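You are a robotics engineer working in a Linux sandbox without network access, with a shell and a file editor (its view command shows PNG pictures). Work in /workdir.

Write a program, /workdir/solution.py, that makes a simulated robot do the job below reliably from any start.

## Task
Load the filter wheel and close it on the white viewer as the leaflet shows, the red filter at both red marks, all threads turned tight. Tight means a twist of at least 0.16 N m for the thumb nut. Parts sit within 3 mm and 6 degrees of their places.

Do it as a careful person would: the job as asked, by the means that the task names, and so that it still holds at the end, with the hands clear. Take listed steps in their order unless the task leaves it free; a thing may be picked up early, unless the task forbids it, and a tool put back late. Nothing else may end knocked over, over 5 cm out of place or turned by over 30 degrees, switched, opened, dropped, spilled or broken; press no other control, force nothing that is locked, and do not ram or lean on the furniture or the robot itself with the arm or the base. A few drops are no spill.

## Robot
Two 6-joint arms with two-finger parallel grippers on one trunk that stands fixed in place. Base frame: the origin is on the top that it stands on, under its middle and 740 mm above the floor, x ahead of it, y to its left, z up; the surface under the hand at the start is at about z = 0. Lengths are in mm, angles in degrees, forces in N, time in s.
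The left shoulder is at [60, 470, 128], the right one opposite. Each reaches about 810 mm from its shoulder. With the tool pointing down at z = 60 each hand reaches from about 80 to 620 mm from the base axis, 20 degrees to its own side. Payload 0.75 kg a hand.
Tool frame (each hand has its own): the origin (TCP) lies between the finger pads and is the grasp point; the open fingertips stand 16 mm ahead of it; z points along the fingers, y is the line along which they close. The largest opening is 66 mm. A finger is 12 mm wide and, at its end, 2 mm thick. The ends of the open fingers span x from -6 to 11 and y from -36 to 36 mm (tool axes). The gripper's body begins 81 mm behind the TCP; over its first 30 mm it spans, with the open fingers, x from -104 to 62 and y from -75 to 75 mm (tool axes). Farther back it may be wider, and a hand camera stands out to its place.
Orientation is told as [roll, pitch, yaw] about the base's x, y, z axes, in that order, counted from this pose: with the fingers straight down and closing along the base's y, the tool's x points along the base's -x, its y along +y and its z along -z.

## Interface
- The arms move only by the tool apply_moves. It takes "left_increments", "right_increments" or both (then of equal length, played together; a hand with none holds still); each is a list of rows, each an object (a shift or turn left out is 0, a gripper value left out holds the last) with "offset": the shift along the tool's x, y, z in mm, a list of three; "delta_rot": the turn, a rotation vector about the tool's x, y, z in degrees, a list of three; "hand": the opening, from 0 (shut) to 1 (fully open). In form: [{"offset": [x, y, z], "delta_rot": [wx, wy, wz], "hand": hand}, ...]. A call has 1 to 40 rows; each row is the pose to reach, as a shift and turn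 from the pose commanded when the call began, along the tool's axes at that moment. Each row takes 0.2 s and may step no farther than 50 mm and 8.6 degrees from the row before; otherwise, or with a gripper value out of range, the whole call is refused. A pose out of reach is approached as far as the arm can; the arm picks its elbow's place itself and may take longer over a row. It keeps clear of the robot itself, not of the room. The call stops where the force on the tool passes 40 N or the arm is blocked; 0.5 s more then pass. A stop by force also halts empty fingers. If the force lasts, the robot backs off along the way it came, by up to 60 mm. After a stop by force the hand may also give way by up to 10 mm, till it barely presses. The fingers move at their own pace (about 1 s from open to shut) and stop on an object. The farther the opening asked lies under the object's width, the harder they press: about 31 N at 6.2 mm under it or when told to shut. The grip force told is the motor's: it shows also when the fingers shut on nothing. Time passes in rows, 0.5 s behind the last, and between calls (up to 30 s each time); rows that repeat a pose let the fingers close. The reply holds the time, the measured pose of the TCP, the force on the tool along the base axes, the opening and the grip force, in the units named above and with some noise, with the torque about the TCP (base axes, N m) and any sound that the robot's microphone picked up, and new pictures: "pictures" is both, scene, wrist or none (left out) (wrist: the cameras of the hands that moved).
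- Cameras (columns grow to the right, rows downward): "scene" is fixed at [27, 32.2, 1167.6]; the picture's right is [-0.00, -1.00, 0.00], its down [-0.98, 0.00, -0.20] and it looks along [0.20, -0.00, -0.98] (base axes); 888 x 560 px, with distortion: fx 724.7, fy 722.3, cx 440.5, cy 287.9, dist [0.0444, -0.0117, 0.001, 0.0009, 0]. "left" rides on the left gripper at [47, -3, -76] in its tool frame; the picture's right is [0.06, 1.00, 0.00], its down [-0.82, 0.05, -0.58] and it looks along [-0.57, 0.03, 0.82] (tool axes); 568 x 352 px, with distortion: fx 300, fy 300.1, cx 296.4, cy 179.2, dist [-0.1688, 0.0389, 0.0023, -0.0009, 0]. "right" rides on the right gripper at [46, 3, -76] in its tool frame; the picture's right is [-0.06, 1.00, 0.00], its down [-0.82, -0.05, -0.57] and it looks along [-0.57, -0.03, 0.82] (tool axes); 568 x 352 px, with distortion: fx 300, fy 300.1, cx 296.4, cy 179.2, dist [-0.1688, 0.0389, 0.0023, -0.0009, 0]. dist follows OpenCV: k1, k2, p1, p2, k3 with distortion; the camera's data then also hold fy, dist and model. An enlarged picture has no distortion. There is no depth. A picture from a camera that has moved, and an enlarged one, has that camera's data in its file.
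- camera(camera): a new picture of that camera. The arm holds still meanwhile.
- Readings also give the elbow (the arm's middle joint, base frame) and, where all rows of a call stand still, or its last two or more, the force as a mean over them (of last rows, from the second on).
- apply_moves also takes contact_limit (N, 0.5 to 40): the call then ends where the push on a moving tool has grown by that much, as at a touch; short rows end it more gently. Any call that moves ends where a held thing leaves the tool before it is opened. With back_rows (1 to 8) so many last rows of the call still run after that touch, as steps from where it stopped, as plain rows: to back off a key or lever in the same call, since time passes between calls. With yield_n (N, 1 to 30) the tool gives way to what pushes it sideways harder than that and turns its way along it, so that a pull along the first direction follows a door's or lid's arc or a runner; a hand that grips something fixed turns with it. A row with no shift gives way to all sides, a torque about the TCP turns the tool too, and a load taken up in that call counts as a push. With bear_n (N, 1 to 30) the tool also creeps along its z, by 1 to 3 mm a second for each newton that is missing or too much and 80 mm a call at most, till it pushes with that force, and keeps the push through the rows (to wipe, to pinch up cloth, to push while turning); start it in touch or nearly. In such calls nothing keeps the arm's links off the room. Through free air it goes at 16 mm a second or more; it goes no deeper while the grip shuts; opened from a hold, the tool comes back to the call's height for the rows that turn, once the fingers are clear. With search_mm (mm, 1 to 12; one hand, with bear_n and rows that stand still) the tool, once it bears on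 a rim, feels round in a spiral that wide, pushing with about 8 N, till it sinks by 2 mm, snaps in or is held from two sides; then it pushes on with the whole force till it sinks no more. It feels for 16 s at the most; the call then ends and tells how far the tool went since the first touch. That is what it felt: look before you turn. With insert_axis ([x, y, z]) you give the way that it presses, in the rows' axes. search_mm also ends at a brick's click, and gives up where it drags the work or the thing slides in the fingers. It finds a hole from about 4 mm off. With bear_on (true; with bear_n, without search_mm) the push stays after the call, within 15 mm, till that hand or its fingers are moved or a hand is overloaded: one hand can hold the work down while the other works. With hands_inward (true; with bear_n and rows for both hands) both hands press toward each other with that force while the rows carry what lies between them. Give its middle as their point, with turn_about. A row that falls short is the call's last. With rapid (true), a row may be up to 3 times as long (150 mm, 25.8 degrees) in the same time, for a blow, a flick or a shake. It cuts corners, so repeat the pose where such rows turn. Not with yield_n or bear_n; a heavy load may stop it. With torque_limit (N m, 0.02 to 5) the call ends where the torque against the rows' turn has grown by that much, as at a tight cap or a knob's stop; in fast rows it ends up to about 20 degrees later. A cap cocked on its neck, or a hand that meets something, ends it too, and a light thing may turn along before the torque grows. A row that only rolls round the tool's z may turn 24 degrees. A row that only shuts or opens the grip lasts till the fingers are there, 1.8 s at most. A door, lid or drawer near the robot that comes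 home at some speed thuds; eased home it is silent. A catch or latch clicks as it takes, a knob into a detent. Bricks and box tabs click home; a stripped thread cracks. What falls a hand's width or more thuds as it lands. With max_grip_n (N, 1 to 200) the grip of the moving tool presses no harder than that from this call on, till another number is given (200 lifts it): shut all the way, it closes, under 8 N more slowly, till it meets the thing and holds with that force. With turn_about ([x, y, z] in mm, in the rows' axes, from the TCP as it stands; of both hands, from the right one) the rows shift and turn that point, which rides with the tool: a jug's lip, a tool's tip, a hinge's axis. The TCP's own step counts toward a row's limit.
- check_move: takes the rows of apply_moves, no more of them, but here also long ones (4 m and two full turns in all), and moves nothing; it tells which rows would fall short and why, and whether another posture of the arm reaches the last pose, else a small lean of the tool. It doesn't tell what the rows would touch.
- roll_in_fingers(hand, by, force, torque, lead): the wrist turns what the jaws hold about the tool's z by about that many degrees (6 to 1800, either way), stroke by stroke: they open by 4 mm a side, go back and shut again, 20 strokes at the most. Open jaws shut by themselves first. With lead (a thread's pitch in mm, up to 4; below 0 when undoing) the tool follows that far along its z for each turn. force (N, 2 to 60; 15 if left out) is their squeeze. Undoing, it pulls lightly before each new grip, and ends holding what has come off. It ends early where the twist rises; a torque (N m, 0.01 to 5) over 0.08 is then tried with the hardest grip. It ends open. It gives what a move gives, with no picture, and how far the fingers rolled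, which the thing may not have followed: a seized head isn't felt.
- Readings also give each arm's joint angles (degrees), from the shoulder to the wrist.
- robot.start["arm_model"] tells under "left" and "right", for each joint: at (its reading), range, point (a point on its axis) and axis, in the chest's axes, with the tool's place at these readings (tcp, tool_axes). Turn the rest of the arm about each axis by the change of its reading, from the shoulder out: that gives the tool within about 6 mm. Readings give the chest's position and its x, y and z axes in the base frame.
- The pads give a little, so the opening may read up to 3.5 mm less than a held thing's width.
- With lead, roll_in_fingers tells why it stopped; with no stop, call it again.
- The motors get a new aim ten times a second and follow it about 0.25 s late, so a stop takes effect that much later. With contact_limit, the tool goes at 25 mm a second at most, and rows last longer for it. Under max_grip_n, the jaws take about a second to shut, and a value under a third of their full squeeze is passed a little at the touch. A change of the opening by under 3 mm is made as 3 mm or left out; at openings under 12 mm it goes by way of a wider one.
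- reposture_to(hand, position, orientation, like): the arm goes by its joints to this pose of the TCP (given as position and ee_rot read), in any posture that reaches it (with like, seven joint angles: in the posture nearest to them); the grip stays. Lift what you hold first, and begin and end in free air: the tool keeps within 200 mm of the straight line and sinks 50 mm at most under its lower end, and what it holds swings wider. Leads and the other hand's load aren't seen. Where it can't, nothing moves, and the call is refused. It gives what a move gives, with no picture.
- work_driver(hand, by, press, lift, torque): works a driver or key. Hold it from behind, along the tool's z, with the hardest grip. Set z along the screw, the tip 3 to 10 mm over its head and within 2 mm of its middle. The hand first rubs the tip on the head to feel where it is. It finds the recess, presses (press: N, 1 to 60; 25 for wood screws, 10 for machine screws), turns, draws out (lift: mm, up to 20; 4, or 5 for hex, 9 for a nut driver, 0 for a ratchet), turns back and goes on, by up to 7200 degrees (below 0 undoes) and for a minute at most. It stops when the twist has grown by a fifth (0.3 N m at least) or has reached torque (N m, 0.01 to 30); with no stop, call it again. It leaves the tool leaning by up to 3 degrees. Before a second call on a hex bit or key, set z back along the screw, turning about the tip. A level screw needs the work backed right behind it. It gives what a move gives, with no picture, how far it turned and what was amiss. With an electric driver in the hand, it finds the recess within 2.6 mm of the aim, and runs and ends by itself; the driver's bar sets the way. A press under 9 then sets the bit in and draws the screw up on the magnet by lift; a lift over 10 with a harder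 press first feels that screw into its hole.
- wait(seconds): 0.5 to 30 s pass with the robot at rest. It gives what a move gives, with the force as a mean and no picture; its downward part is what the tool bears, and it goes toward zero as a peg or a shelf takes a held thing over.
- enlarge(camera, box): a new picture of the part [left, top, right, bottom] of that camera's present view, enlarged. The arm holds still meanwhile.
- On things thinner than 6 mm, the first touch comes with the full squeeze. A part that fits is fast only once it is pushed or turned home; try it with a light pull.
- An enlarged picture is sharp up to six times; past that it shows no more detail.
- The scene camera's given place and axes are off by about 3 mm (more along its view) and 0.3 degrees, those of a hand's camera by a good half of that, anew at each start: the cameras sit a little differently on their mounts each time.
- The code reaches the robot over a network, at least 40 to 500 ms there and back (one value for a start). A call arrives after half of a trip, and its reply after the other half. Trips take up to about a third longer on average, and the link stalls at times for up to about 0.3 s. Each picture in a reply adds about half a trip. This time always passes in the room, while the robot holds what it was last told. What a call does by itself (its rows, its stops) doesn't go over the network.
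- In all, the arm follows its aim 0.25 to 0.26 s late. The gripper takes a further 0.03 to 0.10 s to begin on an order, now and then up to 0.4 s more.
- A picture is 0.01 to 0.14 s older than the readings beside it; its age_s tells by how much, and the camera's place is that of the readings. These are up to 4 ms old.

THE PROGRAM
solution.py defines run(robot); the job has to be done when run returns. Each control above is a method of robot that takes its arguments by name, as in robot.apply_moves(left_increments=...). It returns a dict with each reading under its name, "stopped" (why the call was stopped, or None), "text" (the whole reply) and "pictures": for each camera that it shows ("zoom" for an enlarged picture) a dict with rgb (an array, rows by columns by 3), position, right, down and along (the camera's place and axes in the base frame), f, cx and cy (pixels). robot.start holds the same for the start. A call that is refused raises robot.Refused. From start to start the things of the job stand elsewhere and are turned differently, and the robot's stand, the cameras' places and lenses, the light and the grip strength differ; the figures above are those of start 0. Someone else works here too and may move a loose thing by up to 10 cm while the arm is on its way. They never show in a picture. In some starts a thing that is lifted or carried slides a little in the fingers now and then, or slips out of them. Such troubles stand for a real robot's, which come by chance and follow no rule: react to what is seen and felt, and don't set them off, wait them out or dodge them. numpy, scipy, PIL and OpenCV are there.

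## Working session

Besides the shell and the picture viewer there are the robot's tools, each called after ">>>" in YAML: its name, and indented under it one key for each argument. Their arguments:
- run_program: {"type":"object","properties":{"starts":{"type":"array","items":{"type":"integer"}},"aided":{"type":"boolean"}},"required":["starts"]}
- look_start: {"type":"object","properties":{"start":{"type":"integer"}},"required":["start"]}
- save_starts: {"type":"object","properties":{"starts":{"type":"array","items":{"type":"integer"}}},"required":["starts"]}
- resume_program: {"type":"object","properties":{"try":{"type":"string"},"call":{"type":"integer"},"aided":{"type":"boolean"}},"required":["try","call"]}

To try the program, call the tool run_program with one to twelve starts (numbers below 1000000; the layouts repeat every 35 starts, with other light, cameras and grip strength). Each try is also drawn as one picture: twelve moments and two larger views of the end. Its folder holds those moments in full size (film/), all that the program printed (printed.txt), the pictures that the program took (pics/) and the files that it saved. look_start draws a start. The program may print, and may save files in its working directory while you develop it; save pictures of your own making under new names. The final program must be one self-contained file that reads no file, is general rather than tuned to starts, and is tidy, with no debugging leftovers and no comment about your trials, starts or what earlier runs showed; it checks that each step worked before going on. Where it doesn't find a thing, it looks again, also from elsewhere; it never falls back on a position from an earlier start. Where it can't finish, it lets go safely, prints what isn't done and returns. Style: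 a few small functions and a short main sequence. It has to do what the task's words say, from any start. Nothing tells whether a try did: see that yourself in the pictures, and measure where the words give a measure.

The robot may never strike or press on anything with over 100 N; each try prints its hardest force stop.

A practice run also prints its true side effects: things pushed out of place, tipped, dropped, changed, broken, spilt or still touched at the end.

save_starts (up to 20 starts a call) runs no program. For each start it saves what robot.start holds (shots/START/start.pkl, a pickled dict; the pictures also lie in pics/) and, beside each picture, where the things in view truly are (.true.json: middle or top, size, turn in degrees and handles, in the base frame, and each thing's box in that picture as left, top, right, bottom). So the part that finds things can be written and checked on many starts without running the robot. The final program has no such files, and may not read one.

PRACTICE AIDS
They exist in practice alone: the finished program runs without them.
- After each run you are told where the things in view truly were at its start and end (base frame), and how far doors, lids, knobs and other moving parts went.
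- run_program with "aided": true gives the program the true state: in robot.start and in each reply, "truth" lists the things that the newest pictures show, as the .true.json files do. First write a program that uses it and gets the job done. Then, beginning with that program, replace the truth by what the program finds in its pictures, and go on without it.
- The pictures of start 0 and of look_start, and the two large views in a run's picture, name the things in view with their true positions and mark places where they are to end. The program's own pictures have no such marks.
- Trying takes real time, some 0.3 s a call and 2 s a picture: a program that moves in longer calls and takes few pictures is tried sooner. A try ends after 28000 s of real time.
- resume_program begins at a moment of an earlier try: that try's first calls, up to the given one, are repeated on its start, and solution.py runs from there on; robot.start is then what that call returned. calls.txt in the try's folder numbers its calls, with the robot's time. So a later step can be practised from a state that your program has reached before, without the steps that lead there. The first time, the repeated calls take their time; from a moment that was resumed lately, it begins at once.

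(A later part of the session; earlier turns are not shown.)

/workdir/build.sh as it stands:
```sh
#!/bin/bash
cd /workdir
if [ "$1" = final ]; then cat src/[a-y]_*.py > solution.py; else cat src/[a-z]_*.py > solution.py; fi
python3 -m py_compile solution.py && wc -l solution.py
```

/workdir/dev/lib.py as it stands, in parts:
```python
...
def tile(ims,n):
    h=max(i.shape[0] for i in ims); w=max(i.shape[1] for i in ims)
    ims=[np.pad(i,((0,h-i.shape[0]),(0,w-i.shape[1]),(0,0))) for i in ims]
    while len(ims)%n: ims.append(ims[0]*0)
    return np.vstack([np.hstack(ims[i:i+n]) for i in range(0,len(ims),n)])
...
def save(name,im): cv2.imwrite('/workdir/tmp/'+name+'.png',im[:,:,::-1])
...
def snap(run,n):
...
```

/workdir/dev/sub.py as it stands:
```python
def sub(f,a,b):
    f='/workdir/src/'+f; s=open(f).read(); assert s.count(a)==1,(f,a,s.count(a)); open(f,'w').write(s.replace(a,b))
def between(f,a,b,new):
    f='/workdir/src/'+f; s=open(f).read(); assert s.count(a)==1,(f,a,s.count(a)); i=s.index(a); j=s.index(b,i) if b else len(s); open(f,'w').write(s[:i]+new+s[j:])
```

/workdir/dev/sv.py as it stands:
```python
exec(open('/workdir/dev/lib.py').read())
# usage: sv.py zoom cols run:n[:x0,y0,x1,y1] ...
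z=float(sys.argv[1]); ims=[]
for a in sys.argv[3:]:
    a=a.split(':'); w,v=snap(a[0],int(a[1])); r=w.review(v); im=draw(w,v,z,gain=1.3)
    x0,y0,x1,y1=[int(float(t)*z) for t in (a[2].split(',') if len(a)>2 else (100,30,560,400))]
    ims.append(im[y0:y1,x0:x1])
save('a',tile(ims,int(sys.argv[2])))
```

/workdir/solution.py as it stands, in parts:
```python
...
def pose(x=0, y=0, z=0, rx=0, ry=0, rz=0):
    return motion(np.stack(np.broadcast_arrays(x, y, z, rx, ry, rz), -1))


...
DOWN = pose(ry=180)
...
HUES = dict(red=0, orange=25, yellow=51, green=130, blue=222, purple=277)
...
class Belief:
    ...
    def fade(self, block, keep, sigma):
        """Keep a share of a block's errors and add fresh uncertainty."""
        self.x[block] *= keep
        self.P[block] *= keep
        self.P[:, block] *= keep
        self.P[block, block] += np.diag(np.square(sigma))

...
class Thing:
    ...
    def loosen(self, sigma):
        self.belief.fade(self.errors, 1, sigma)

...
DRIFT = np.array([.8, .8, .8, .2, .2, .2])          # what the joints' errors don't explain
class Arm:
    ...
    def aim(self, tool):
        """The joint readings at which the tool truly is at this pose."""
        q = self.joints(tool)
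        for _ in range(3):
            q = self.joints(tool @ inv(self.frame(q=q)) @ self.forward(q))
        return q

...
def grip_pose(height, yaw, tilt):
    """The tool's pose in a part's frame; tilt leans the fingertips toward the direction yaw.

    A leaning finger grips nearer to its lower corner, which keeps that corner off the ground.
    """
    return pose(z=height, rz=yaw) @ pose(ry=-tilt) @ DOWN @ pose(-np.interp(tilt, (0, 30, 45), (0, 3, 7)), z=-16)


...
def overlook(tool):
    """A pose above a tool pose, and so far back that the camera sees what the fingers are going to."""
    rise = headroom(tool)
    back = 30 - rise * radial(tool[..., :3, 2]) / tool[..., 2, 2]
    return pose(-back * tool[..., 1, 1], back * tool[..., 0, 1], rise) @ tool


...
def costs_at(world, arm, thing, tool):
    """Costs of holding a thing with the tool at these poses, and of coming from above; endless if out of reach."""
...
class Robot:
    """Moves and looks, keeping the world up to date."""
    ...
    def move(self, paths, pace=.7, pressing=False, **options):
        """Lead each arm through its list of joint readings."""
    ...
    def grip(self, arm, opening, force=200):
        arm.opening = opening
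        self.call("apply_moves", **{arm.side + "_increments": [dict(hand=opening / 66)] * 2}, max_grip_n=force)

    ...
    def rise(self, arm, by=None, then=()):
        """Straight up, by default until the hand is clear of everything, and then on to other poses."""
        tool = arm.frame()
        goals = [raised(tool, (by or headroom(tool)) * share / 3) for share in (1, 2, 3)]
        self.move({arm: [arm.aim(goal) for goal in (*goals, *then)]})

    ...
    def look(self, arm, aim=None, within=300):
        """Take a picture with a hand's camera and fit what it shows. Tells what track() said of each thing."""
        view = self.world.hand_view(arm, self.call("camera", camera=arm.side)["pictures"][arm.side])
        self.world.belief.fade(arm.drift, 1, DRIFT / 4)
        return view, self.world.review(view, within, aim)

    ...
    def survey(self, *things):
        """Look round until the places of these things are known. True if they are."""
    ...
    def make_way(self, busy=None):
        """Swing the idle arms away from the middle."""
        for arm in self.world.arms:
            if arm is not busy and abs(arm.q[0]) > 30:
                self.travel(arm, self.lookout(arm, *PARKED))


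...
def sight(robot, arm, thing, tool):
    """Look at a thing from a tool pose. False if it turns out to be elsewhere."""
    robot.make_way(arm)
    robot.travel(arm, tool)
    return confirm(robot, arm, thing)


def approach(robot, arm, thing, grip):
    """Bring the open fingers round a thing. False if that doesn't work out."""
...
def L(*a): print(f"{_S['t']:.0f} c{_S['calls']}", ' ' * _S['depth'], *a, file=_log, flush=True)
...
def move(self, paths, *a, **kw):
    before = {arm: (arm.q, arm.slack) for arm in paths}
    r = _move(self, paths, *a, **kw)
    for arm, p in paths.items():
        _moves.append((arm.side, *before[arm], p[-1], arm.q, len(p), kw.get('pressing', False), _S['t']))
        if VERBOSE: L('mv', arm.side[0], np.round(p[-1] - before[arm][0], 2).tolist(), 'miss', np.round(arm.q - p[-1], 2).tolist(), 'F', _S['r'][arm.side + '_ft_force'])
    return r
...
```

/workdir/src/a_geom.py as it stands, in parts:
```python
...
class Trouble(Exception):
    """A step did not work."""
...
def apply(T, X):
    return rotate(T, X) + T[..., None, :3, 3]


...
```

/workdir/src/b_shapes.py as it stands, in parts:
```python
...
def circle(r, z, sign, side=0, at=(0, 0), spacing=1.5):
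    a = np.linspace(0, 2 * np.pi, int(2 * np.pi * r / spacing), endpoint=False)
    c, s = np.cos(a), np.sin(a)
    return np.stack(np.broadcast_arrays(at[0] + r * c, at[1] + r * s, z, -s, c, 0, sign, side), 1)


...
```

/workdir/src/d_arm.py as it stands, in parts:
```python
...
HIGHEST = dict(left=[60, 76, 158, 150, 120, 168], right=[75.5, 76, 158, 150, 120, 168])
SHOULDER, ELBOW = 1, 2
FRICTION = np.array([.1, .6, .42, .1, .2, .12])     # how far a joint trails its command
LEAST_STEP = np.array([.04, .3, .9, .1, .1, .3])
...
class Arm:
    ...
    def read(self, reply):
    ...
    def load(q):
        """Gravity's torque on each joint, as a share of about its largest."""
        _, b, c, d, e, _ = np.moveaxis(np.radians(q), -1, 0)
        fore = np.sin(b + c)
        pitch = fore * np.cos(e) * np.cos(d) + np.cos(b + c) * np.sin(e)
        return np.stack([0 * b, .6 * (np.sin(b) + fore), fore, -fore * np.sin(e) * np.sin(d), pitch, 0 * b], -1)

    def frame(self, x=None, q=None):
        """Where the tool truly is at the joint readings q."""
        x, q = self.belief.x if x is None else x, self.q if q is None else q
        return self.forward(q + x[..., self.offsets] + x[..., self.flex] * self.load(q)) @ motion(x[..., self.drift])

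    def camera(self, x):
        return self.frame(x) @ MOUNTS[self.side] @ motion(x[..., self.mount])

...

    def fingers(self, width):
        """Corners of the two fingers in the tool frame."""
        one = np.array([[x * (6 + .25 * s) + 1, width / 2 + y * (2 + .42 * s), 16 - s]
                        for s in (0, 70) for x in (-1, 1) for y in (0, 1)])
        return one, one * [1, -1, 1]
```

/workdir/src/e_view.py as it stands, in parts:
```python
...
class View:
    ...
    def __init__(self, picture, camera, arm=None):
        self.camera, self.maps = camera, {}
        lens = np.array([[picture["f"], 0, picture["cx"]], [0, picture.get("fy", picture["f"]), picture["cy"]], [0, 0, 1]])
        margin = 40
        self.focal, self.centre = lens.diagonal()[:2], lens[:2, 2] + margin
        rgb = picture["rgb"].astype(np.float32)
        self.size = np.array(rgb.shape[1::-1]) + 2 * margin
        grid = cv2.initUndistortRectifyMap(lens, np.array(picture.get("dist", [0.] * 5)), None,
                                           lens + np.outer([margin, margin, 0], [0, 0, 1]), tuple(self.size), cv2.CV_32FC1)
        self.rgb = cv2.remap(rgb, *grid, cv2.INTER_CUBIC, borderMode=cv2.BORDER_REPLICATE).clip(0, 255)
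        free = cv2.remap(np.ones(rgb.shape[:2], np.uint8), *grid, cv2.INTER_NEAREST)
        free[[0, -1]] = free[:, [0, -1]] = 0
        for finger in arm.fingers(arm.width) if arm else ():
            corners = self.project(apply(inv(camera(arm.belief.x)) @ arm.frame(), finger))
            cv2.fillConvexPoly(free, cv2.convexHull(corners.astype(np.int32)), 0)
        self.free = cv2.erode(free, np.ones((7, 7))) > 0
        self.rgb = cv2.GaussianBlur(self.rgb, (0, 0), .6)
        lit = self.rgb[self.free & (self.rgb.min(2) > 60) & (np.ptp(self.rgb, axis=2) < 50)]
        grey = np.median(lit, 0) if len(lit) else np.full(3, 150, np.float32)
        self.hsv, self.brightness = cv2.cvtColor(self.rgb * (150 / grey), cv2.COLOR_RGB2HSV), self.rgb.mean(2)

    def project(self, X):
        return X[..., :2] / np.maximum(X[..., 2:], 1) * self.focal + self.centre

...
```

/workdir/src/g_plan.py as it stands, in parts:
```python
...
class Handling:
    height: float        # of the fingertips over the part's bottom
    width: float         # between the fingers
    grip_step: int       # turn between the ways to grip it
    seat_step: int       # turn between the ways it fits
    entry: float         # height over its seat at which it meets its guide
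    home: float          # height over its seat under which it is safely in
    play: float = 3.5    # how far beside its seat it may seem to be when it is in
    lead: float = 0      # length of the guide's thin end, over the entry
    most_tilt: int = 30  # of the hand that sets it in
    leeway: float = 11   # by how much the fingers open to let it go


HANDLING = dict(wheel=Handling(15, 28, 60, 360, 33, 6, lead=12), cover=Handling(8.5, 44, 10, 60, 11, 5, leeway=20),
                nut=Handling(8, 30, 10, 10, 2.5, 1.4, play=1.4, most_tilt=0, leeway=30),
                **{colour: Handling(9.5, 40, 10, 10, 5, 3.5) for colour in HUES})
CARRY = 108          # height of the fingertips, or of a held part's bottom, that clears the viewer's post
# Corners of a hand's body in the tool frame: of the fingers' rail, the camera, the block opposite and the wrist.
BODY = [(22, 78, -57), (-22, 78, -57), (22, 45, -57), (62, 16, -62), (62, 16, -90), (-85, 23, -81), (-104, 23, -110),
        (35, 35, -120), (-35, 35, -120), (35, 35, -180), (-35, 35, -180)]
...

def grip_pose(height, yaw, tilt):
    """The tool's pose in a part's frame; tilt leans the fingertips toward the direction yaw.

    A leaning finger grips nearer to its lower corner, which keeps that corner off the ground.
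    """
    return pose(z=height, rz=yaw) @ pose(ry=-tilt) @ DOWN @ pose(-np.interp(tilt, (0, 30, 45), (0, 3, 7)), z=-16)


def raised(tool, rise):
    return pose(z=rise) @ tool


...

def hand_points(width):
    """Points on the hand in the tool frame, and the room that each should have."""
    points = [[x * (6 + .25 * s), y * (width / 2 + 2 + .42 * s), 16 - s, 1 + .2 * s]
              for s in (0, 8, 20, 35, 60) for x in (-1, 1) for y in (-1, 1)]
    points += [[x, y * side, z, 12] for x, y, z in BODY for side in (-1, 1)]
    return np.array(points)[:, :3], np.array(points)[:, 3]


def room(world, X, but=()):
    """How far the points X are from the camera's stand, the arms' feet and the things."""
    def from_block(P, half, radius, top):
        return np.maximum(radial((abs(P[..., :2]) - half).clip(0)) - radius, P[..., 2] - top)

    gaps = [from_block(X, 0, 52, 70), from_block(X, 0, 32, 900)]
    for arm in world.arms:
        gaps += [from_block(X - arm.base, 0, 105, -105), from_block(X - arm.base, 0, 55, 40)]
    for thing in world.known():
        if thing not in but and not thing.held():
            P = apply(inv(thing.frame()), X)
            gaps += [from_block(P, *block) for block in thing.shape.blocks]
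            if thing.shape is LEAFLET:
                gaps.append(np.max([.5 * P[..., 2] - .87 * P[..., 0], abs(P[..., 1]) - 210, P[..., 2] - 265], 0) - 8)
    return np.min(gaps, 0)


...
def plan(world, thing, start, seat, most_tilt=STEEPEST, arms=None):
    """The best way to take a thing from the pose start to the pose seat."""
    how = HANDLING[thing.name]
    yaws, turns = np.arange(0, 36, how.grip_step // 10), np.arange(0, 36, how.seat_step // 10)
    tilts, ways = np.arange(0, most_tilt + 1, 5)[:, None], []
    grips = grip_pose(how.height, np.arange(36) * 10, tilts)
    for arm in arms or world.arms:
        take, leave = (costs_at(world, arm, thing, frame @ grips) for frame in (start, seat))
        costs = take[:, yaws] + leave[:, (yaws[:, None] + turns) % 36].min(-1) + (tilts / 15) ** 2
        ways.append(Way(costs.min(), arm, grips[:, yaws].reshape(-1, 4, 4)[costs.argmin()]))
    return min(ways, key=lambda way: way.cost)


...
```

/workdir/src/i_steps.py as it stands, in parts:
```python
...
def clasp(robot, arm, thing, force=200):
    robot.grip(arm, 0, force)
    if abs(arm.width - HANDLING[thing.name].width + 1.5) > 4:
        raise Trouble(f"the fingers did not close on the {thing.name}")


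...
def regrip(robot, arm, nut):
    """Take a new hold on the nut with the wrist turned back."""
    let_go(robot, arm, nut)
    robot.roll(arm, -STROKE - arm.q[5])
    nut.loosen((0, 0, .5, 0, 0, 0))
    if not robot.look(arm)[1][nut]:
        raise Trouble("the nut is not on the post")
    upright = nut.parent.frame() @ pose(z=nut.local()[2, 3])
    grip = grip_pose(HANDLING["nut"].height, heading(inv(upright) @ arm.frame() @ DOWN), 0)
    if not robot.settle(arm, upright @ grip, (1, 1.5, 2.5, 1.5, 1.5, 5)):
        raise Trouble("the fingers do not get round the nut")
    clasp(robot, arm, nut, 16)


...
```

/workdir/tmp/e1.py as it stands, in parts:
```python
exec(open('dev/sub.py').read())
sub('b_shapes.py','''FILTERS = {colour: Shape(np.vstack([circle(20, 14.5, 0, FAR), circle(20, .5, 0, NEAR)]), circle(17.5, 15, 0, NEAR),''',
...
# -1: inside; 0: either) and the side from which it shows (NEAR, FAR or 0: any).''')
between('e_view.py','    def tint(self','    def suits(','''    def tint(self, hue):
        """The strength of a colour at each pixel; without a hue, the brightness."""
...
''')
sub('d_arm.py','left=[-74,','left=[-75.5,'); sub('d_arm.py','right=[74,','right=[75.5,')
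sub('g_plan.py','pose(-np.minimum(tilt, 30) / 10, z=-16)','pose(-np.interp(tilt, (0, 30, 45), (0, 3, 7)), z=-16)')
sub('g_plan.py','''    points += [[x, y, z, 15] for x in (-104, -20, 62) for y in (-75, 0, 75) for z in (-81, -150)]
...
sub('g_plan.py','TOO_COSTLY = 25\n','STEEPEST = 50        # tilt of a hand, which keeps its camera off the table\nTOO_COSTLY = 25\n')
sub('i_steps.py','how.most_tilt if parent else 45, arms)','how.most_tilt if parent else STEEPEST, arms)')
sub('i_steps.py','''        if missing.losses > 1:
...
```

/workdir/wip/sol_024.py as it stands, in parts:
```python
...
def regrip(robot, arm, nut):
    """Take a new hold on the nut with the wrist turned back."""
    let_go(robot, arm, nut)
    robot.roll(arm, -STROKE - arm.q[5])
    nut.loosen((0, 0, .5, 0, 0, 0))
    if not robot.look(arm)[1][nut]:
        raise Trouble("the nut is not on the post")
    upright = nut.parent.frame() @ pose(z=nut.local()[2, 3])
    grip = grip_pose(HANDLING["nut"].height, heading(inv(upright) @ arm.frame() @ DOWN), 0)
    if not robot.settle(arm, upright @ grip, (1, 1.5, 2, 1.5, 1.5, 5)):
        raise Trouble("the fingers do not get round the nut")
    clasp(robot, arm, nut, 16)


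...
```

View /workdir/tmp/a.png

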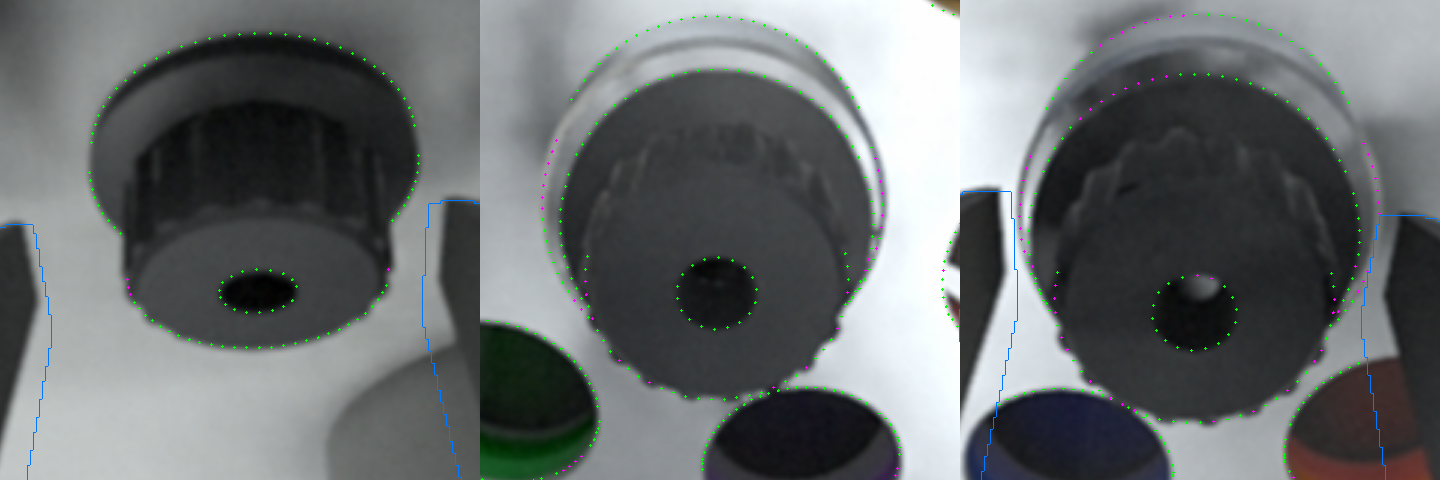

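```bash
cd /workdir; cat > dev/an34.py <<'EOF'
exec(open('/workdir/dev/lib.py').read())
import re
ims=[]
for run,n in (('028_start67',107),('028_start67',110),('028_start99',130),('026_start69',137)):
    w,v=snap(run,n); p,side,_=pickle.load(open(f'runs/{run}/v{n:03d}.pkl','rb')); a=[x for x in w.arms if x.side==side][0]
    E=inv(a.camera(w.belief.x))@a.frame(); print(run,n,side,a.width,w.belief.x[a.mount],np.sqrt(w.belief.P.diagonal()[a.mount]))
    z=6; im=cv2.resize((255*(v.rgb/255)**.6).astype(np.uint8),None,fx=z,fy=z,interpolation=cv2.INTER_CUBIC)
    for s in (-1,1):
        P=np.array([[x,s*(a.width/2+y),16] for x in (6,-6) for y in (0,2)]); U=v.project(apply(E,P))
        for u,c in zip(U,[(255,0,0),(255,128,0),(0,0,255),(0,200,255)]): cv2.circle(im,tuple(((u+.5)*z).astype(int)),3,c,-1)
        x,y=(U[0]*z).astype(int); ims.append(im[y-70:y+290,x-170:x+170].copy())
save('a',tile(ims,4))
EOF
python3 dev/an34.py
```

```text
028_start67 107 right 64.2 [-0.17  0.26 -0.48 -0.04 -0.07 -0.05] [0.49 0.44 0.39 0.12 0.15 0.18]
028_start67 110 right 65.6 [-0.22  0.16 -0.64 -0.02 -0.08 -0.06] [0.47 0.43 0.37 0.12 0.14 0.17]
028_start99 130 left 66.0 [-0.43  0.52  2.29 -0.25 -0.06 -0.03] [0.36 0.32 0.34 0.07 0.13 0.17]
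026_start69 137 right 64.2 [-0.33 -0.07 -0.2  -0.1  -0.06 -0.04] [0.42 0.38 0.33 0.1  0.14 0.17]
```

View /workdir/tmp/a.png

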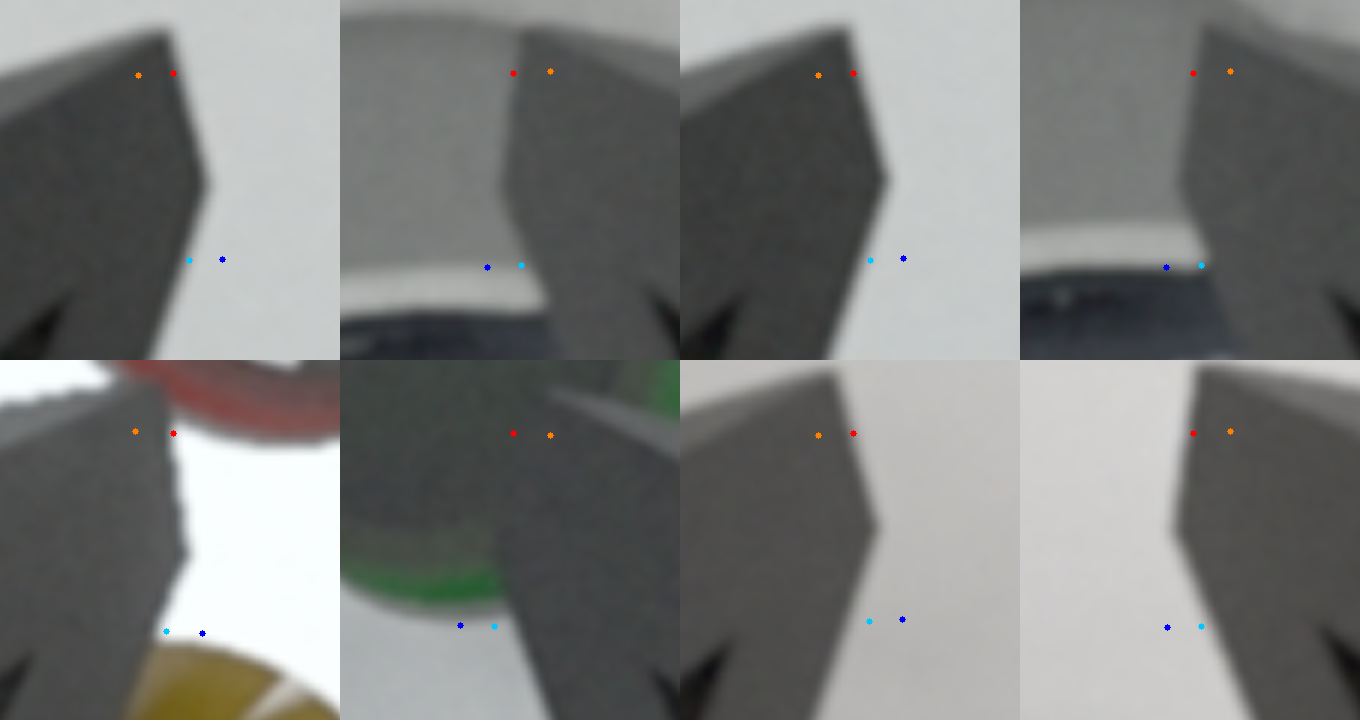

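```bash
cd /workdir; ./build.sh; cat >> solution.py <<'EOF'

def run(robot):
    R=Robot(robot); w=R.world; out=[]; R.survey(*w.things.values())
    for arm in w.arms:
        best=None
        for c in HUES:
            t=w.things[c]; yaws=np.arange(0,360,10)
            cost=sum(costs_at(w,arm,t,t.frame()@grip_pose(9.5,yaws,0)@pose(z=16)@pose(ry=k)@pose(z=-16)) for k in (-25,0,30))
            if best is None or cost.min()<best[0]: best=(cost.min(),t,yaws[cost.argmin()])
        _,t,yaw=best; L('PICK',arm.side,t.name,best[0])
        g=lambda h,k=0,dx=0: pose(z=h,rz=yaw)@pose(ry=-k)@DOWN@pose(-dx,z=-16)
        sight(R,arm,t,overlook(t.frame()@g(9.5)))
        for k in (0,30,-25):
            if not approach(R,arm,t,g(9.5,k)): continue
            hs=[]
            for h in (5,2,-1,-4,-7,-10):
                R.move({arm:[arm.aim(t.frame()@g(h,k))]},pressing=True); w.belief.fade(arm.drift,1,DRIFT); R.look(arm,t)
                T=inv(t.frame())@arm.frame(); hs.append(round(float(apply(T,np.array([[0,0,16.]]))[0,2]),1))
            out.append(f"{arm.side} touch tilt {k} {hs} mount {w.belief.x[arm.mount][:3]} v{_S['n']}"); R.move({arm:[arm.q]}); R.rise(arm)
        for dx in (0,-8,-12,8,12,16):
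            if not sight(R,arm,t,overlook(t.frame()@g(9.5))) or not approach(R,arm,t,g(9.5,0,dx)): continue
            a=(inv(arm.frame())@t.frame())[:3,3]; R.grip(arm,0); t.loosen((2,2,0,0,0,0)); R.look(arm,t); b=(inv(arm.frame())@t.frame())[:3,3]
            out.append(f"{arm.side} grip x {a[0]:.1f} -> {b[0]:.1f} z {b[2]:.1f} width {arm.width}"); R.grip(arm,56); R.rise(arm); t.loosen((3,3,0,0,0,0))
    R.make_way()
    open('probe.txt','w').write('\n'.join(out))
EOF
```

```text
1462 solution.py
```

>>> run_program:
  starts: [67,99,95]

```text
start 67: the program crashed; ended at 63 s after 33 calls; force stops 1, the hardest at 41 N; side effects: none; picture: runs/029_start67/film.png
truly, at the start (base frame, mm): filter viewer middle [326.0, -43.0, 44.0], turned 120.0 degrees; filter wheel middle [375.0, 194.0, 15.0], turned 162.0 degrees; red filter middle [241.0, -457.0, 8.0], turned 21.0 degrees; yellow filter middle [130.0, 213.0, 8.0], turned -36.0 degrees; blue filter middle [343.0, 444.0, 8.0], turned 5.0 degrees; orange filter middle [454.0, -490.0, 8.0], turned -38.0 degrees; green filter middle [161.0, -183.0, 8.0], turned 16.0 degrees; purple filter middle [148.0, -263.0, 8.0], turned -149.0 degrees; wheel cover middle [338.0, -323.0, 8.0], turned -92.0 degrees; thumb nut middle [97.0, 37.0, 9.0], turned 9.0 degrees; leaflet middle [601.0, -103.0, 133.0], turned -89.0 degrees
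truly, at the end (base frame, mm): filter viewer middle [326.0, -43.0, 44.0], turned 120.0 degrees; filter wheel middle [375.0, 194.0, 15.0], turned 162.0 degrees; red filter middle [241.0, -457.0, 8.0], turned 21.0 degrees; yellow filter middle [130.0, 213.0, 8.0], turned -36.0 degrees; blue filter middle [343.0, 444.0, 8.0], turned 5.0 degrees; orange filter middle [454.0, -490.0, 8.0], turned -38.0 degrees; green filter middle [161.0, -183.0, 8.0], turned 16.0 degrees; purple filter middle [148.0, -263.0, 8.0], turned -149.0 degrees; wheel cover middle [338.0, -323.0, 8.0], turned -92.0 degrees; thumb nut middle [97.0, 37.0, 9.0], turned 9.0 degrees
Traceback (most recent call last):
  File "solution.py", line 1479, in run
    R.move({arm:[arm.aim(t.frame()@g(h,k))]},pressing=True); w.belief.fade(arm.drift,1,DRIFT); R.look(arm,t)
    ~~~~~~^^^^^^^^^^^^^^^^^^^^^^^^^^^^^^^^^^^^^^^^^^^^^^^^^
  File "solution.py", line 1396, in move
    r = _move(self, paths, *a, **kw)
  File "solution.py", line 864, in move
    raise Trouble("a move was stopped: " + reply["stopped"])
<run_path>.Trouble: a move was stopped: stopped in row 1 (left hand): the force on the tool passed its limit at 41 N (the readings are from after the stop); the commanded pose is now the measured one

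start 99: the program crashed; ended at 78 s after 40 calls; force stops 1, the hardest at 42 N; side effects: none; picture: runs/029_start99/film.png
truly, at the start (base frame, mm): filter viewer middle [402.0, 35.0, 44.0], turned -92.0 degrees; filter wheel middle [156.0, 279.0, 15.0], turned 107.0 degrees; red filter middle [179.0, -345.0, 8.0], turned -107.0 degrees; yellow filter middle [349.0, 325.0, 8.0], turned -127.0 degrees; blue filter middle [488.0, 422.0, 8.0], turned 97.0 degrees; orange filter middle [339.0, -373.0, 8.0], turned 80.0 degrees; green filter middle [178.0, 30.0, 8.0], turned 109.0 degrees; purple filter middle [122.0, -90.0, 8.0], turned -176.0 degrees; wheel cover middle [378.0, -202.0, 8.0], turned 9.0 degrees; thumb nut middle [248.0, 49.0, 9.0], turned 165.0 degrees; leaflet middle [614.0, 50.0, 133.0], turned -90.0 degrees
truly, at the end (base frame, mm): filter viewer middle [402.0, 35.0, 44.0], turned -92.0 degrees; filter wheel middle [156.0, 279.0, 15.0], turned 107.0 degrees; red filter middle [179.0, -345.0, 8.0], turned -107.0 degrees; yellow filter middle [349.0, 325.0, 8.0], turned -127.0 degrees; blue filter middle [488.0, 422.0, 8.0], turned 97.0 degrees; orange filter middle [339.0, -373.0, 8.0], turned 80.0 degrees; green filter middle [178.0, 30.0, 8.0], turned 109.0 degrees; purple filter middle [122.0, -90.0, 8.0], turned -176.0 degrees; wheel cover middle [378.0, -202.0, 8.0], turned 9.0 degrees; thumb nut middle [248.0, 49.0, 9.0], turned 165.0 degrees; leaflet middle [614.0, 50.0, 133.0], turned -90.0 degrees; large lens cell middle [390.0, -860.0, 10.0], turned -90.0 degrees; aperture ring middle [270.0, -880.0, 9.0], turned -90.0 degrees
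Traceback (most recent call last):
  File "solution.py", line 1479, in run
    R.move({arm:[arm.aim(t.frame()@g(h,k))]},pressing=True); w.belief.fade(arm.drift,1,DRIFT); R.look(arm,t)
    ~~~~~~^^^^^^^^^^^^^^^^^^^^^^^^^^^^^^^^^^^^^^^^^^^^^^^^^
  File "solution.py", line 1396, in move
    r = _move(self, paths, *a, **kw)
  File "solution.py", line 864, in move
    raise Trouble("a move was stopped: " + reply["stopped"])
<run_path>.Trouble: a move was stopped: stopped in row 1 (left hand): the force on the tool passed its limit at 42 N (the readings are from after the stop); the commanded pose is now the measured one

start 95: the program crashed; ended at 51 s after 29 calls; force stops 1, the hardest at 45 N; side effects: none; picture: runs/029_start95/film.png
truly, at the start (base frame, mm): filter viewer middle [269.0, 36.0, 44.0], turned -12.0 degrees; filter wheel middle [246.0, 262.0, 15.0], turned -174.0 degrees; red filter middle [393.0, -388.0, 8.0], turned -99.0 degrees; yellow filter middle [251.0, 405.0, 8.0], turned -44.0 degrees; blue filter middle [371.0, 517.0, 8.0], turned -99.0 degrees; orange filter middle [312.0, -373.0, 8.0], turned -57.0 degrees; green filter middle [180.0, -124.0, 8.0], turned 113.0 degrees; purple filter middle [150.0, -346.0, 8.0], turned 7.0 degrees; wheel cover middle [383.0, -197.0, 8.0], turned -101.0 degrees; thumb nut middle [415.0, 224.0, 9.0], turned 16.0 degrees; leaflet middle [615.0, 70.0, 133.0], turned -90.0 degrees
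truly, at the end (base frame, mm): filter viewer middle [269.0, 36.0, 44.0], turned -12.0 degrees; filter wheel middle [246.0, 262.0, 15.0], turned -174.0 degrees; red filter middle [393.0, -388.0, 8.0], turned -99.0 degrees; yellow filter middle [251.0, 405.0, 8.0], turned -44.0 degrees; blue filter middle [371.0, 517.0, 8.0], turned -99.0 degrees; orange filter middle [312.0, -373.0, 8.0], turned -57.0 degrees; green filter middle [180.0, -124.0, 8.0], turned 113.0 degrees; purple filter middle [150.0, -346.0, 8.0], turned 7.0 degrees; wheel cover middle [383.0, -197.0, 8.0], turned -101.0 degrees; thumb nut middle [415.0, 224.0, 9.0], turned 16.0 degrees; aperture ring middle [270.0, -880.0, 9.0], turned -90.0 degrees; large lens cell middle [390.0, -860.0, 10.0], turned -90.0 degrees
Traceback (most recent call last):
  File "solution.py", line 1479, in run
    R.move({arm:[arm.aim(t.frame()@g(h,k))]},pressing=True); w.belief.fade(arm.drift,1,DRIFT); R.look(arm,t)
    ~~~~~~^^^^^^^^^^^^^^^^^^^^^^^^^^^^^^^^^^^^^^^^^^^^^^^^^
  File "solution.py", line 1396, in move
    r = _move(self, paths, *a, **kw)
  File "solution.py", line 864, in move
    raise Trouble("a move was stopped: " + reply["stopped"])
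<run_path>.Trouble: a move was stopped: stopped in row 1 (left hand): the force on the tool passed its limit at 45 N (the readings are from after the stop); the commanded pose is now the measured one
```

```bash
cd /workdir; for d in runs/029*; do echo $d; cat $d/probe.txt; echo; done
```

```text
runs/029_start67

runs/029_start95

runs/029_start99
cat: runs/029_start67/probe.txt: No such file or directory
cat: runs/029_start95/probe.txt: No such file or directory
cat: runs/029_start99/probe.txt: No such file or directory
```

```bash
cd /workdir; python3 - <<'EOF'
s=open('solution.py').read()
s=s.replace("for h in (5,2,-1,-4,-7,-10):","for h in (7,4,2,0,-2,-4):")
s=s.replace("""hs.append(round(float(apply(T,np.array([[0,0,16.]]))[0,2]),1))
""","""hs.append(round(float(apply(T,np.array([[0,0,16.]]))[0,2]),1))
                if hs[-1]>h+3.5 and h<4: break
""")
open('solution.py','w').write(s)
EOF
```

```text
(no output)
```

>>> run_program:
  starts: [67,99,95]

```text
start 67: the program ran to its end; ended at 240 s after 234 calls; force stops 0; side effects: none; picture: runs/030_start67/film.png
truly, at the start (base frame, mm): filter viewer middle [326.0, -43.0, 44.0], turned 120.0 degrees; filter wheel middle [375.0, 194.0, 15.0], turned 162.0 degrees; red filter middle [241.0, -457.0, 8.0], turned 21.0 degrees; yellow filter middle [130.0, 213.0, 8.0], turned -36.0 degrees; blue filter middle [343.0, 444.0, 8.0], turned 5.0 degrees; orange filter middle [454.0, -490.0, 8.0], turned -38.0 degrees; green filter middle [161.0, -183.0, 8.0], turned 16.0 degrees; purple filter middle [148.0, -263.0, 8.0], turned -149.0 degrees; wheel cover middle [338.0, -323.0, 8.0], turned -92.0 degrees; thumb nut middle [97.0, 37.0, 9.0], turned 9.0 degrees; leaflet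 middle [601.0, -103.0, 133.0], turned -89.0 degrees
truly, at the end (base frame, mm): filter viewer middle [326.0, -43.0, 44.0], turned 120.0 degrees; filter wheel middle [375.0, 194.0, 15.0], turned 162.0 degrees; red filter middle [241.0, -457.0, 8.0], turned 21.0 degrees; yellow filter middle [130.0, 213.0, 8.0], turned -36.0 degrees; blue filter middle [390.0, 424.0, 8.0], turned -62.0 degrees; orange filter middle [483.0, -495.0, 8.0], turned -73.0 degrees; green filter middle [161.0, -183.0, 8.0], turned 16.0 degrees; purple filter middle [148.0, -263.0, 8.0], turned -149.0 degrees; wheel cover middle [338.0, -323.0, 8.0], turned -92.0 degrees; thumb nut middle [97.0, 37.0, 9.0], turned 9.0 degrees; leaflet middle [601.0, -103.0, 133.0], turned -89.0 degrees

start 99: the program ran to its end; ended at 278 s after 252 calls; force stops 0; side effects: none; picture: runs/030_start99/film.png
truly, at the start (base frame, mm): filter viewer middle [402.0, 35.0, 44.0], turned -92.0 degrees; filter wheel middle [156.0, 279.0, 15.0], turned 107.0 degrees; red filter middle [179.0, -345.0, 8.0], turned -107.0 degrees; yellow filter middle [349.0, 325.0, 8.0], turned -127.0 degrees; blue filter middle [488.0, 422.0, 8.0], turned 97.0 degrees; orange filter middle [339.0, -373.0, 8.0], turned 80.0 degrees; green filter middle [178.0, 30.0, 8.0], turned 109.0 degrees; purple filter middle [122.0, -90.0, 8.0], turned -176.0 degrees; wheel cover middle [378.0, -202.0, 8.0], turned 9.0 degrees; thumb nut middle [248.0, 49.0, 9.0], turned 165.0 degrees; leaflet middle [614.0, 50.0, 133.0], turned -90.0 degrees
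truly, at the end (base frame, mm): filter viewer middle [402.0, 35.0, 44.0], turned -92.0 degrees; filter wheel middle [156.0, 279.0, 15.0], turned 107.0 degrees; red filter middle [179.0, -345.0, 8.0], turned -107.0 degrees; yellow filter middle [370.0, 319.0, 8.0], turned -108.0 degrees; blue filter middle [488.0, 422.0, 8.0], turned 97.0 degrees; orange filter middle [358.0, -377.0, 8.0], turned 132.0 degrees; green filter middle [178.0, 30.0, 8.0], turned 109.0 degrees; purple filter middle [122.0, -90.0, 8.0], turned -176.0 degrees; wheel cover middle [378.0, -202.0, 8.0], turned 9.0 degrees; thumb nut middle [248.0, 49.0, 9.0], turned 165.0 degrees; leaflet middle [614.0, 50.0, 133.0], turned -90.0 degrees

start 95: the program ran to its end; ended at 237 s after 232 calls; force stops 0; side effects: none; picture: runs/030_start95/film.png
truly, at the start (base frame, mm): filter viewer middle [269.0, 36.0, 44.0], turned -12.0 degrees; filter wheel middle [246.0, 262.0, 15.0], turned -174.0 degrees; red filter middle [393.0, -388.0, 8.0], turned -99.0 degrees; yellow filter middle [251.0, 405.0, 8.0], turned -44.0 degrees; blue filter middle [371.0, 517.0, 8.0], turned -99.0 degrees; orange filter middle [312.0, -373.0, 8.0], turned -57.0 degrees; green filter middle [180.0, -124.0, 8.0], turned 113.0 degrees; purple filter middle [150.0, -346.0, 8.0], turned 7.0 degrees; wheel cover middle [383.0, -197.0, 8.0], turned -101.0 degrees; thumb nut middle [415.0, 224.0, 9.0], turned 16.0 degrees; leaflet middle [615.0, 70.0, 133.0], turned -90.0 degrees
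truly, at the end (base frame, mm): filter viewer middle [269.0, 36.0, 44.0], turned -12.0 degrees; filter wheel middle [246.0, 262.0, 15.0], turned -174.0 degrees; red filter middle [410.0, -386.0, 8.0], turned -145.0 degrees; yellow filter middle [251.0, 405.0, 8.0], turned -44.0 degrees; blue filter middle [381.0, 521.0, 8.0], turned -100.0 degrees; orange filter middle [312.0, -373.0, 8.0], turned -57.0 degrees; green filter middle [180.0, -124.0, 8.0], turned 113.0 degrees; purple filter middle [150.0, -346.0, 8.0], turned 7.0 degrees; wheel cover middle [383.0, -197.0, 8.0], turned -101.0 degrees; thumb nut middle [415.0, 224.0, 9.0], turned 16.0 degrees
```

```bash
cd /workdir; for d in runs/030*; do echo $d; cat $d/probe.txt; echo; done
```

```text
runs/030_start67
left touch tilt 0 [7.6, 4.8, 3.1, 1.6, 1.6] mount [-0.2 -0.4  0. ] v20
left touch tilt 30 [6.6, 6.2, 6.4] mount [-0.3  0.1 -0.1] v25
left touch tilt -25 [5.2, 4.3, 2.4, 2.3, 2.2] mount [-0.2  0.1 -0.2] v32
left grip x -0.6 -> -0.3 z 25.2 width 38.2
left grip x -7.0 -> -7.7 z 24.8 width 0.0
left grip x -13.4 -> -14.2 z 23.3 width 0.0
left grip x 10.4 -> 9.1 z 25.3 width 38.8
left grip x 14.9 -> 14.4 z 24.4 width 37.2
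right touch tilt 0 [7.4, 4.7, 2.6, 2.1, 2.0] mount [-0.5  0.8  0.2] v61
right touch tilt 30 [7.3, 5.7, 5.7] mount [-0.5  0.9  0.1] v66
right touch tilt -25 [6.4, 4.1, 4.0, 4.0] mount [-0.6  0.9  0. ] v72
right grip x -2.0 -> -1.5 z 24.7 width 38.2
right grip x -8.9 -> -9.3 z 24.4 width 0.0
right grip x -11.2 -> -12.7 z 23.9 width 0.0
right grip x 7.6 -> 7.3 z 25.3 width 38.8
right grip x 11.2 -> 11.5 z 25.3 width 37.2
right grip x 15.9 -> 15.3 z 24.1 width 35.6
runs/030_start95
left touch tilt 0 [5.2, 2.8, 2.5, 1.0, 1.0, 1.0] mount [ 0.4 -0.7 -0.1] v19
left touch tilt 30 [7.0, 4.7, 4.7, 4.7] mount [ 0.3 -1.   0.1] v25
left touch tilt -25 [6.6, 4.5, 3.6, 3.6] mount [ 0.3 -1.   0.1] v31
left grip x 0.4 -> 0.6 z 25.9 width 38.9
left grip x -7.4 -> -8.2 z 24.6 width 37.2
left grip x -12.4 -> -12.9 z 25.0 width 0.0
left grip x 8.2 -> 8.3 z 26.3 width 38.2
left grip x 11.5 -> 12.0 z 25.8 width 37.1
left grip x 15.2 -> 13.8 z 23.7 width 36.6
right touch tilt 0 [6.5, 3.5, 3.1, 3.0, 3.0] mount [-0.2  0.1  0.2] v63
right touch tilt 30 [7.0, 7.0, 7.2] mount [-0.2  0.2  0.2] v68
right touch tilt -25 [6.2, 4.8, 4.6, 4.7] mount [-0.3  0.3  0.1] v74
right grip x -0.9 -> -0.9 z 25.1 width 38.9
right grip x -8.4 -> -8.2 z 25.9 width 36.6
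right grip x -11.9 -> -12.8 z 23.6 width 0.0
right grip x 7.4 -> 7.3 z 25.2 width 38.6
right grip x 11.7 -> 13.8 z 23.7 width 37.1
right grip x 15.4 -> 15.3 z 25.3 width 36.6
runs/030_start99
left touch tilt 0 [6.8, 4.1, 1.9, 0.2, 0.2, 0.1] mount [ 0.9 -0.9  1. ] v28
left touch tilt 30 [6.4, 5.7, 5.8] mount [ 0.9 -0.7  1.1] v33
left touch tilt -25 [6.6, 4.7, 2.1, 0.9, 0.7, 0.6] mount [ 0.9 -0.8  1.2] v41
left grip x -0.6 -> 0.2 z 26.4 width 38.6
left grip x -9.0 -> -9.8 z 24.8 width 0.0
left grip x -11.4 -> -11.8 z 25.1 width 0.0
left grip x 7.0 -> 7.2 z 26.4 width 38.6
left grip x 11.9 -> 11.9 z 24.6 width 38.3
left grip x 15.9 -> 15.4 z 24.3 width 37.4
right touch tilt 0 [8.9, 4.2, 2.3, 0.4, -0.2, -0.2] mount [-0.6  0.1  0.1] v74
right touch tilt 30 [7.1, 4.3, 4.3, 4.3] mount [-0.5 -0.4 -0.1] v80
right touch tilt -25 [6.5, 3.6, 2.0, 0.9, 1.0, 1.1] mount [-0.6 -0.5  0. ] v88
right grip x 0.1 -> 0.1 z 25.2 width 38.3
right grip x -8.7 -> -9.0 z 24.4 width 0.0
right grip x -12.9 -> -11.6 z 24.0 width 0.0
right grip x 8.3 -> 8.3 z 24.7 width 38.8
right grip x 10.4 -> 10.1 z 25.5 width 38.2
right grip x 15.8 -> 29.9 z 25.5 width 0.0
```

```bash
cd /workdir; cat > tmp/e2.py <<'EOF'
exec(open('dev/sub.py').read())
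sub('d_arm.py','''SHOULDER, ELBOW = 1, 2
''','''TIP, PAD = 17.3, 2.6     # tool z of the fingertips, and tool x of their middle
SHOULDER, ELBOW = 1, 2
''')
between('d_arm.py','    def fingers(self, width):',None,'''
def finger(width, lengths):
    """Corners of one finger's cross-sections in the tool frame, at these lengths from its tip."""
    return np.array([[PAD - .02 * s + x * (6 + .25 * s), width / 2 + y * (2 + .42 * s), TIP - s]
                     for s in lengths for x in (-1, 1) for y in (0, 1)])
''')
sub('e_view.py','''        for finger in arm.fingers(arm.width) if arm else ():
            corners = self.project(apply(inv(camera(arm.belief.x)) @ arm.frame(), finger))
''','''        for side in (-1, 1) if arm else ():
            corners = finger(arm.width, (0, 71)) * [1, side, 1]
            corners = self.project(apply(inv(camera(arm.belief.x)) @ arm.frame(), corners))
''')
between('g_plan.py','def grip_pose(','def raised(','''def grip_pose(how, yaw, tilt):
    """The tool's pose in a part's frame; tilt leans the fingertips toward the direction yaw.

    A leaning finger grips nearer to its lower corner, which keeps that corner off the ground.
    """
    offset = np.interp(tilt, (0, 30, 45), (how.offset, PAD + 3.5, PAD + 6.5))
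    return pose(z=how.height, rz=yaw) @ pose(ry=-tilt) @ DOWN @ pose(-offset, z=-TIP)


''')
between('g_plan.py','def hand_points(','def room(','''def hand_points(width):
    """Points on the hand in the tool frame, and the room that each should have."""
    fingers = finger(width, (0, 8, 20, 35, 60))[1::2]
    half, wanted = np.vstack([fingers, BODY]), np.r_[1 + .2 * (TIP - fingers[:, 2]), np.full(len(BODY), 12)]
    return np.vstack([half, half * [1, -1, 1]]), np.tile(wanted, 2)


''')
sub('g_plan.py','grip_pose(how.height, np.arange(36) * 10, tilts)','grip_pose(how, np.arange(36) * 10, tilts)')
sub('i_steps.py','grip_pose(HANDLING["nut"].height, heading','grip_pose(HANDLING["nut"], heading')
sub('i_steps.py','(1, 1.5, 2.5, 1.5, 1.5, 5)','(1, 1.5, 2, 1.5, 1.5, 5)')
sub('g_plan.py','''    leeway: float = 11   # by how much the fingers open to let it go
''','''    leeway: float = 11   # by how much the fingers open to let it go
    offset: float = 0    # of its axis from the tool's, which a part that is to be turned must not have
''')
between('g_plan.py','HANDLING = dict(','CARRY = 108','''HANDLING = dict(wheel=Handling(14, 28, 60, 360, 33, 6, lead=12), cover=Handling(8, 44, 10, 60, 11, 5, leeway=20),
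                nut=Handling(8.5, 30, 10, 10, 2.5, 1.4, play=1.4, most_tilt=0, leeway=30),
                **{colour: Handling(9, 40, 10, 10, 5, 3.5, offset=PAD) for colour in HUES})
''')
sub('i_steps.py','''        raise Trouble(f"the fingers did not close on the {thing.name}")''','''        raise Trouble(f"the fingers closed to {arm.width:.0f} mm, which is not the {thing.name}'s width")''')
EOF
python3 tmp/e2.py; ./build.sh; python3 dev/sv.py 1 2 028_start67:109 028_start99:129; awk '$1>=60 && $1<=104' runs/028_start94/log.txt | grep -v " mv " | sed -E 's/ +/ /g' | cut -c1-150 | head -24;  awk '$1>=415 && $1<=432' runs/028_start94/log.txt | grep -v " mv " | sed -E 's/ +/ /g' | cut -c1-150 | head -24
```

```text
1465 solution.py
61 c22 v15 whe 1.00/4/w0.78/b5 [ 0.1 0.2 2.1 -0.1 -0.7 -0.5]
61 c22 < sight True
61 c22 > approach left wheel
64 c24 v16 whe 1.00/2/w0.49/b3 [-0.4 0.4 0.8 0. -0.1 0.3] | yel 1.00/1/w0.42/b1 [0. 0.7 0.5 0.1 0. 0. ]
66 c25 settle 1 [-0.5 1.2 2.9 0.1 0. 0.2]
67 c27 v17 whe 1.00/0/w0.47/b3 [-0.5 -0. -0.1 -0.1 -0.1 -0. ] | yel 1.00/0/w0.44/b1 [ 0.2 -0.1 -0. 0. 0. -0. ]
69 c28 settle 1 [-0.8 0.4 1. -0.6 -0.5 -0.1]
69 c28 < approach True
69 c28 > pick_up left wheel
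69 c28 > clasp left wheel
70 c29 width 28.0 q [ -46.2 36.1 84.2 8.5 73.5 -144.3]
72 c31 v18 whe 0.21/9/w0.09/b7 [-1. -2.5 -1.3 -0.9 -2.9 3.8] | whe 0.29/5/w0.12/b17 [ 3.4 -0.2 -3.7 -10.9 0.4 1.9]
72 c31 TROUBLE the wheel slipped in the fingers
72 c31 > recover wheel
74 c32 STOPPED stopped in row 1 (left hand): the held thing left the tool; the commanded pose is now the measured one
74 c32 TEXT stopped in row 1 (left hand): the held thing left the tool; the commanded pose is now the measured one
82 c36 v19 vie 0.82/0/w0.77/b0 | lea 0.86/1/w0.86/b0 | cov 0.96/1/w0.94/b0 | blu 0.91/0/w0.91/b0 | yel 1.00/0/w1.00/b0 | nut 0.89/0/w0.74/b0 | gre 0.9
82 c37 v20 vie 0.82/1/w0.52/b1 | cov 0.98/1/w0.52/b0 | gre 1.00/0/w1.00/b0 | pur 0.99/0/w0.97/b0 | red 1.00/0/w1.01/b0 | ora 1.00/0/w1.00/b0
82 c38 v21 vie 0.71/0/w0.67/b0 | vie 0.71/0/w0.67/b5 | lea 0.84/0/w0.23/b0 | yel 1.00/0/w1.00/b0 | gre 1.00/0/w1.00/b0 | pur 1.00/0/w0.98/b0
82 c39 v22 blu 0.99/0/w1.00/b0 | yel 1.00/0/w1.00/b0 | nut 0.90/0/w0.74/b0
82 c40 v23 vie 0.96/1/w0.61/b0 | lea 1.00/0/w0.33/b0 | cov 0.98/0/w0.95/b0 | gre 1.00/0/w0.87/b0 | pur 0.99/0/w0.99/b0 | red 0.99/0/w1.00/b0 | ora 1.0
82 c41 v24 vie 0.70/0/w0.65/b0 | vie 0.70/0/w0.64/b5 | lea 0.77/1/w0.46/b0 | lea 0.77/0/w0.46/b12 | cov 0.98/0/w0.60/b0 | nut 0.82/0/w0.38/b0 | pur 1.
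82 c42 v25 vie 0.27/0/w0.05/b0 | vie 0.47/2/w0.09/b4 | lea 0.36/0/w0.08/b0 | lea 0.36/0/w0.08/b9 | blu 0.99/0/w0.99/b0 | yel 1.00/0/w1.00/b0 | nut 0.9
82 c43 v26 nut 1.00/1/w0.82/b3
417 c274 > line_up orange wheel
417 c275 v110 ora 0.95/0/w0.78/b1 [ 0.1 0. -0. 0. -0.1 -0. ] | whe 0.94/1/w0.15/b2 [ 0.1 -0.5 0.1 0. -0. 0.2] | gre 1.00/0/w0.32/b1 | blu 1.00/2/w0.28
418 c277 v111 ora 0.87/0/w0.72/b1 [-0. -0. 0. -0.1 -0. -0. ] | whe 0.95/1/w0.15/b1 [ 0. 0. 0.4 0.2 -0. -0.1] | gre 1.00/0/w0.33/b1 | blu 1.00/1/w0.26/
422 c281 v112 ora 0.83/0/w0.68/b1 [ 0.1 0. -0. -0. -0.1 0. ] | whe 0.91/1/w0.14/b1 [-0.2 0.2 0.1 0.1 -0. -0. ] | gre 1.00/0/w0.33/b1 | blu 1.00/1/w0.2
426 c284 < [-0.1 -0. 5. -0. 0.3 0. ] over 9.8
426 c284 > lower orange wheel
427 c286 v113 ora 0.03/0/w0.03/b1 [-0.1 0. -0. -0. -0.1 0. ] | ora 0.55/3/w0.43/b8 [ -0.3 -0.2 2.1 -0.6 -10.7 -0. ] | whe 0.86/5/w0.12/b4 [ 0.2 -0.2 0
427 c286 TROUBLE the orange slipped in the fingers
427 c286 > recover orange
430 c287 > waystation orange
430 c287 > put_aside orange
430 c287 > carry orange
```

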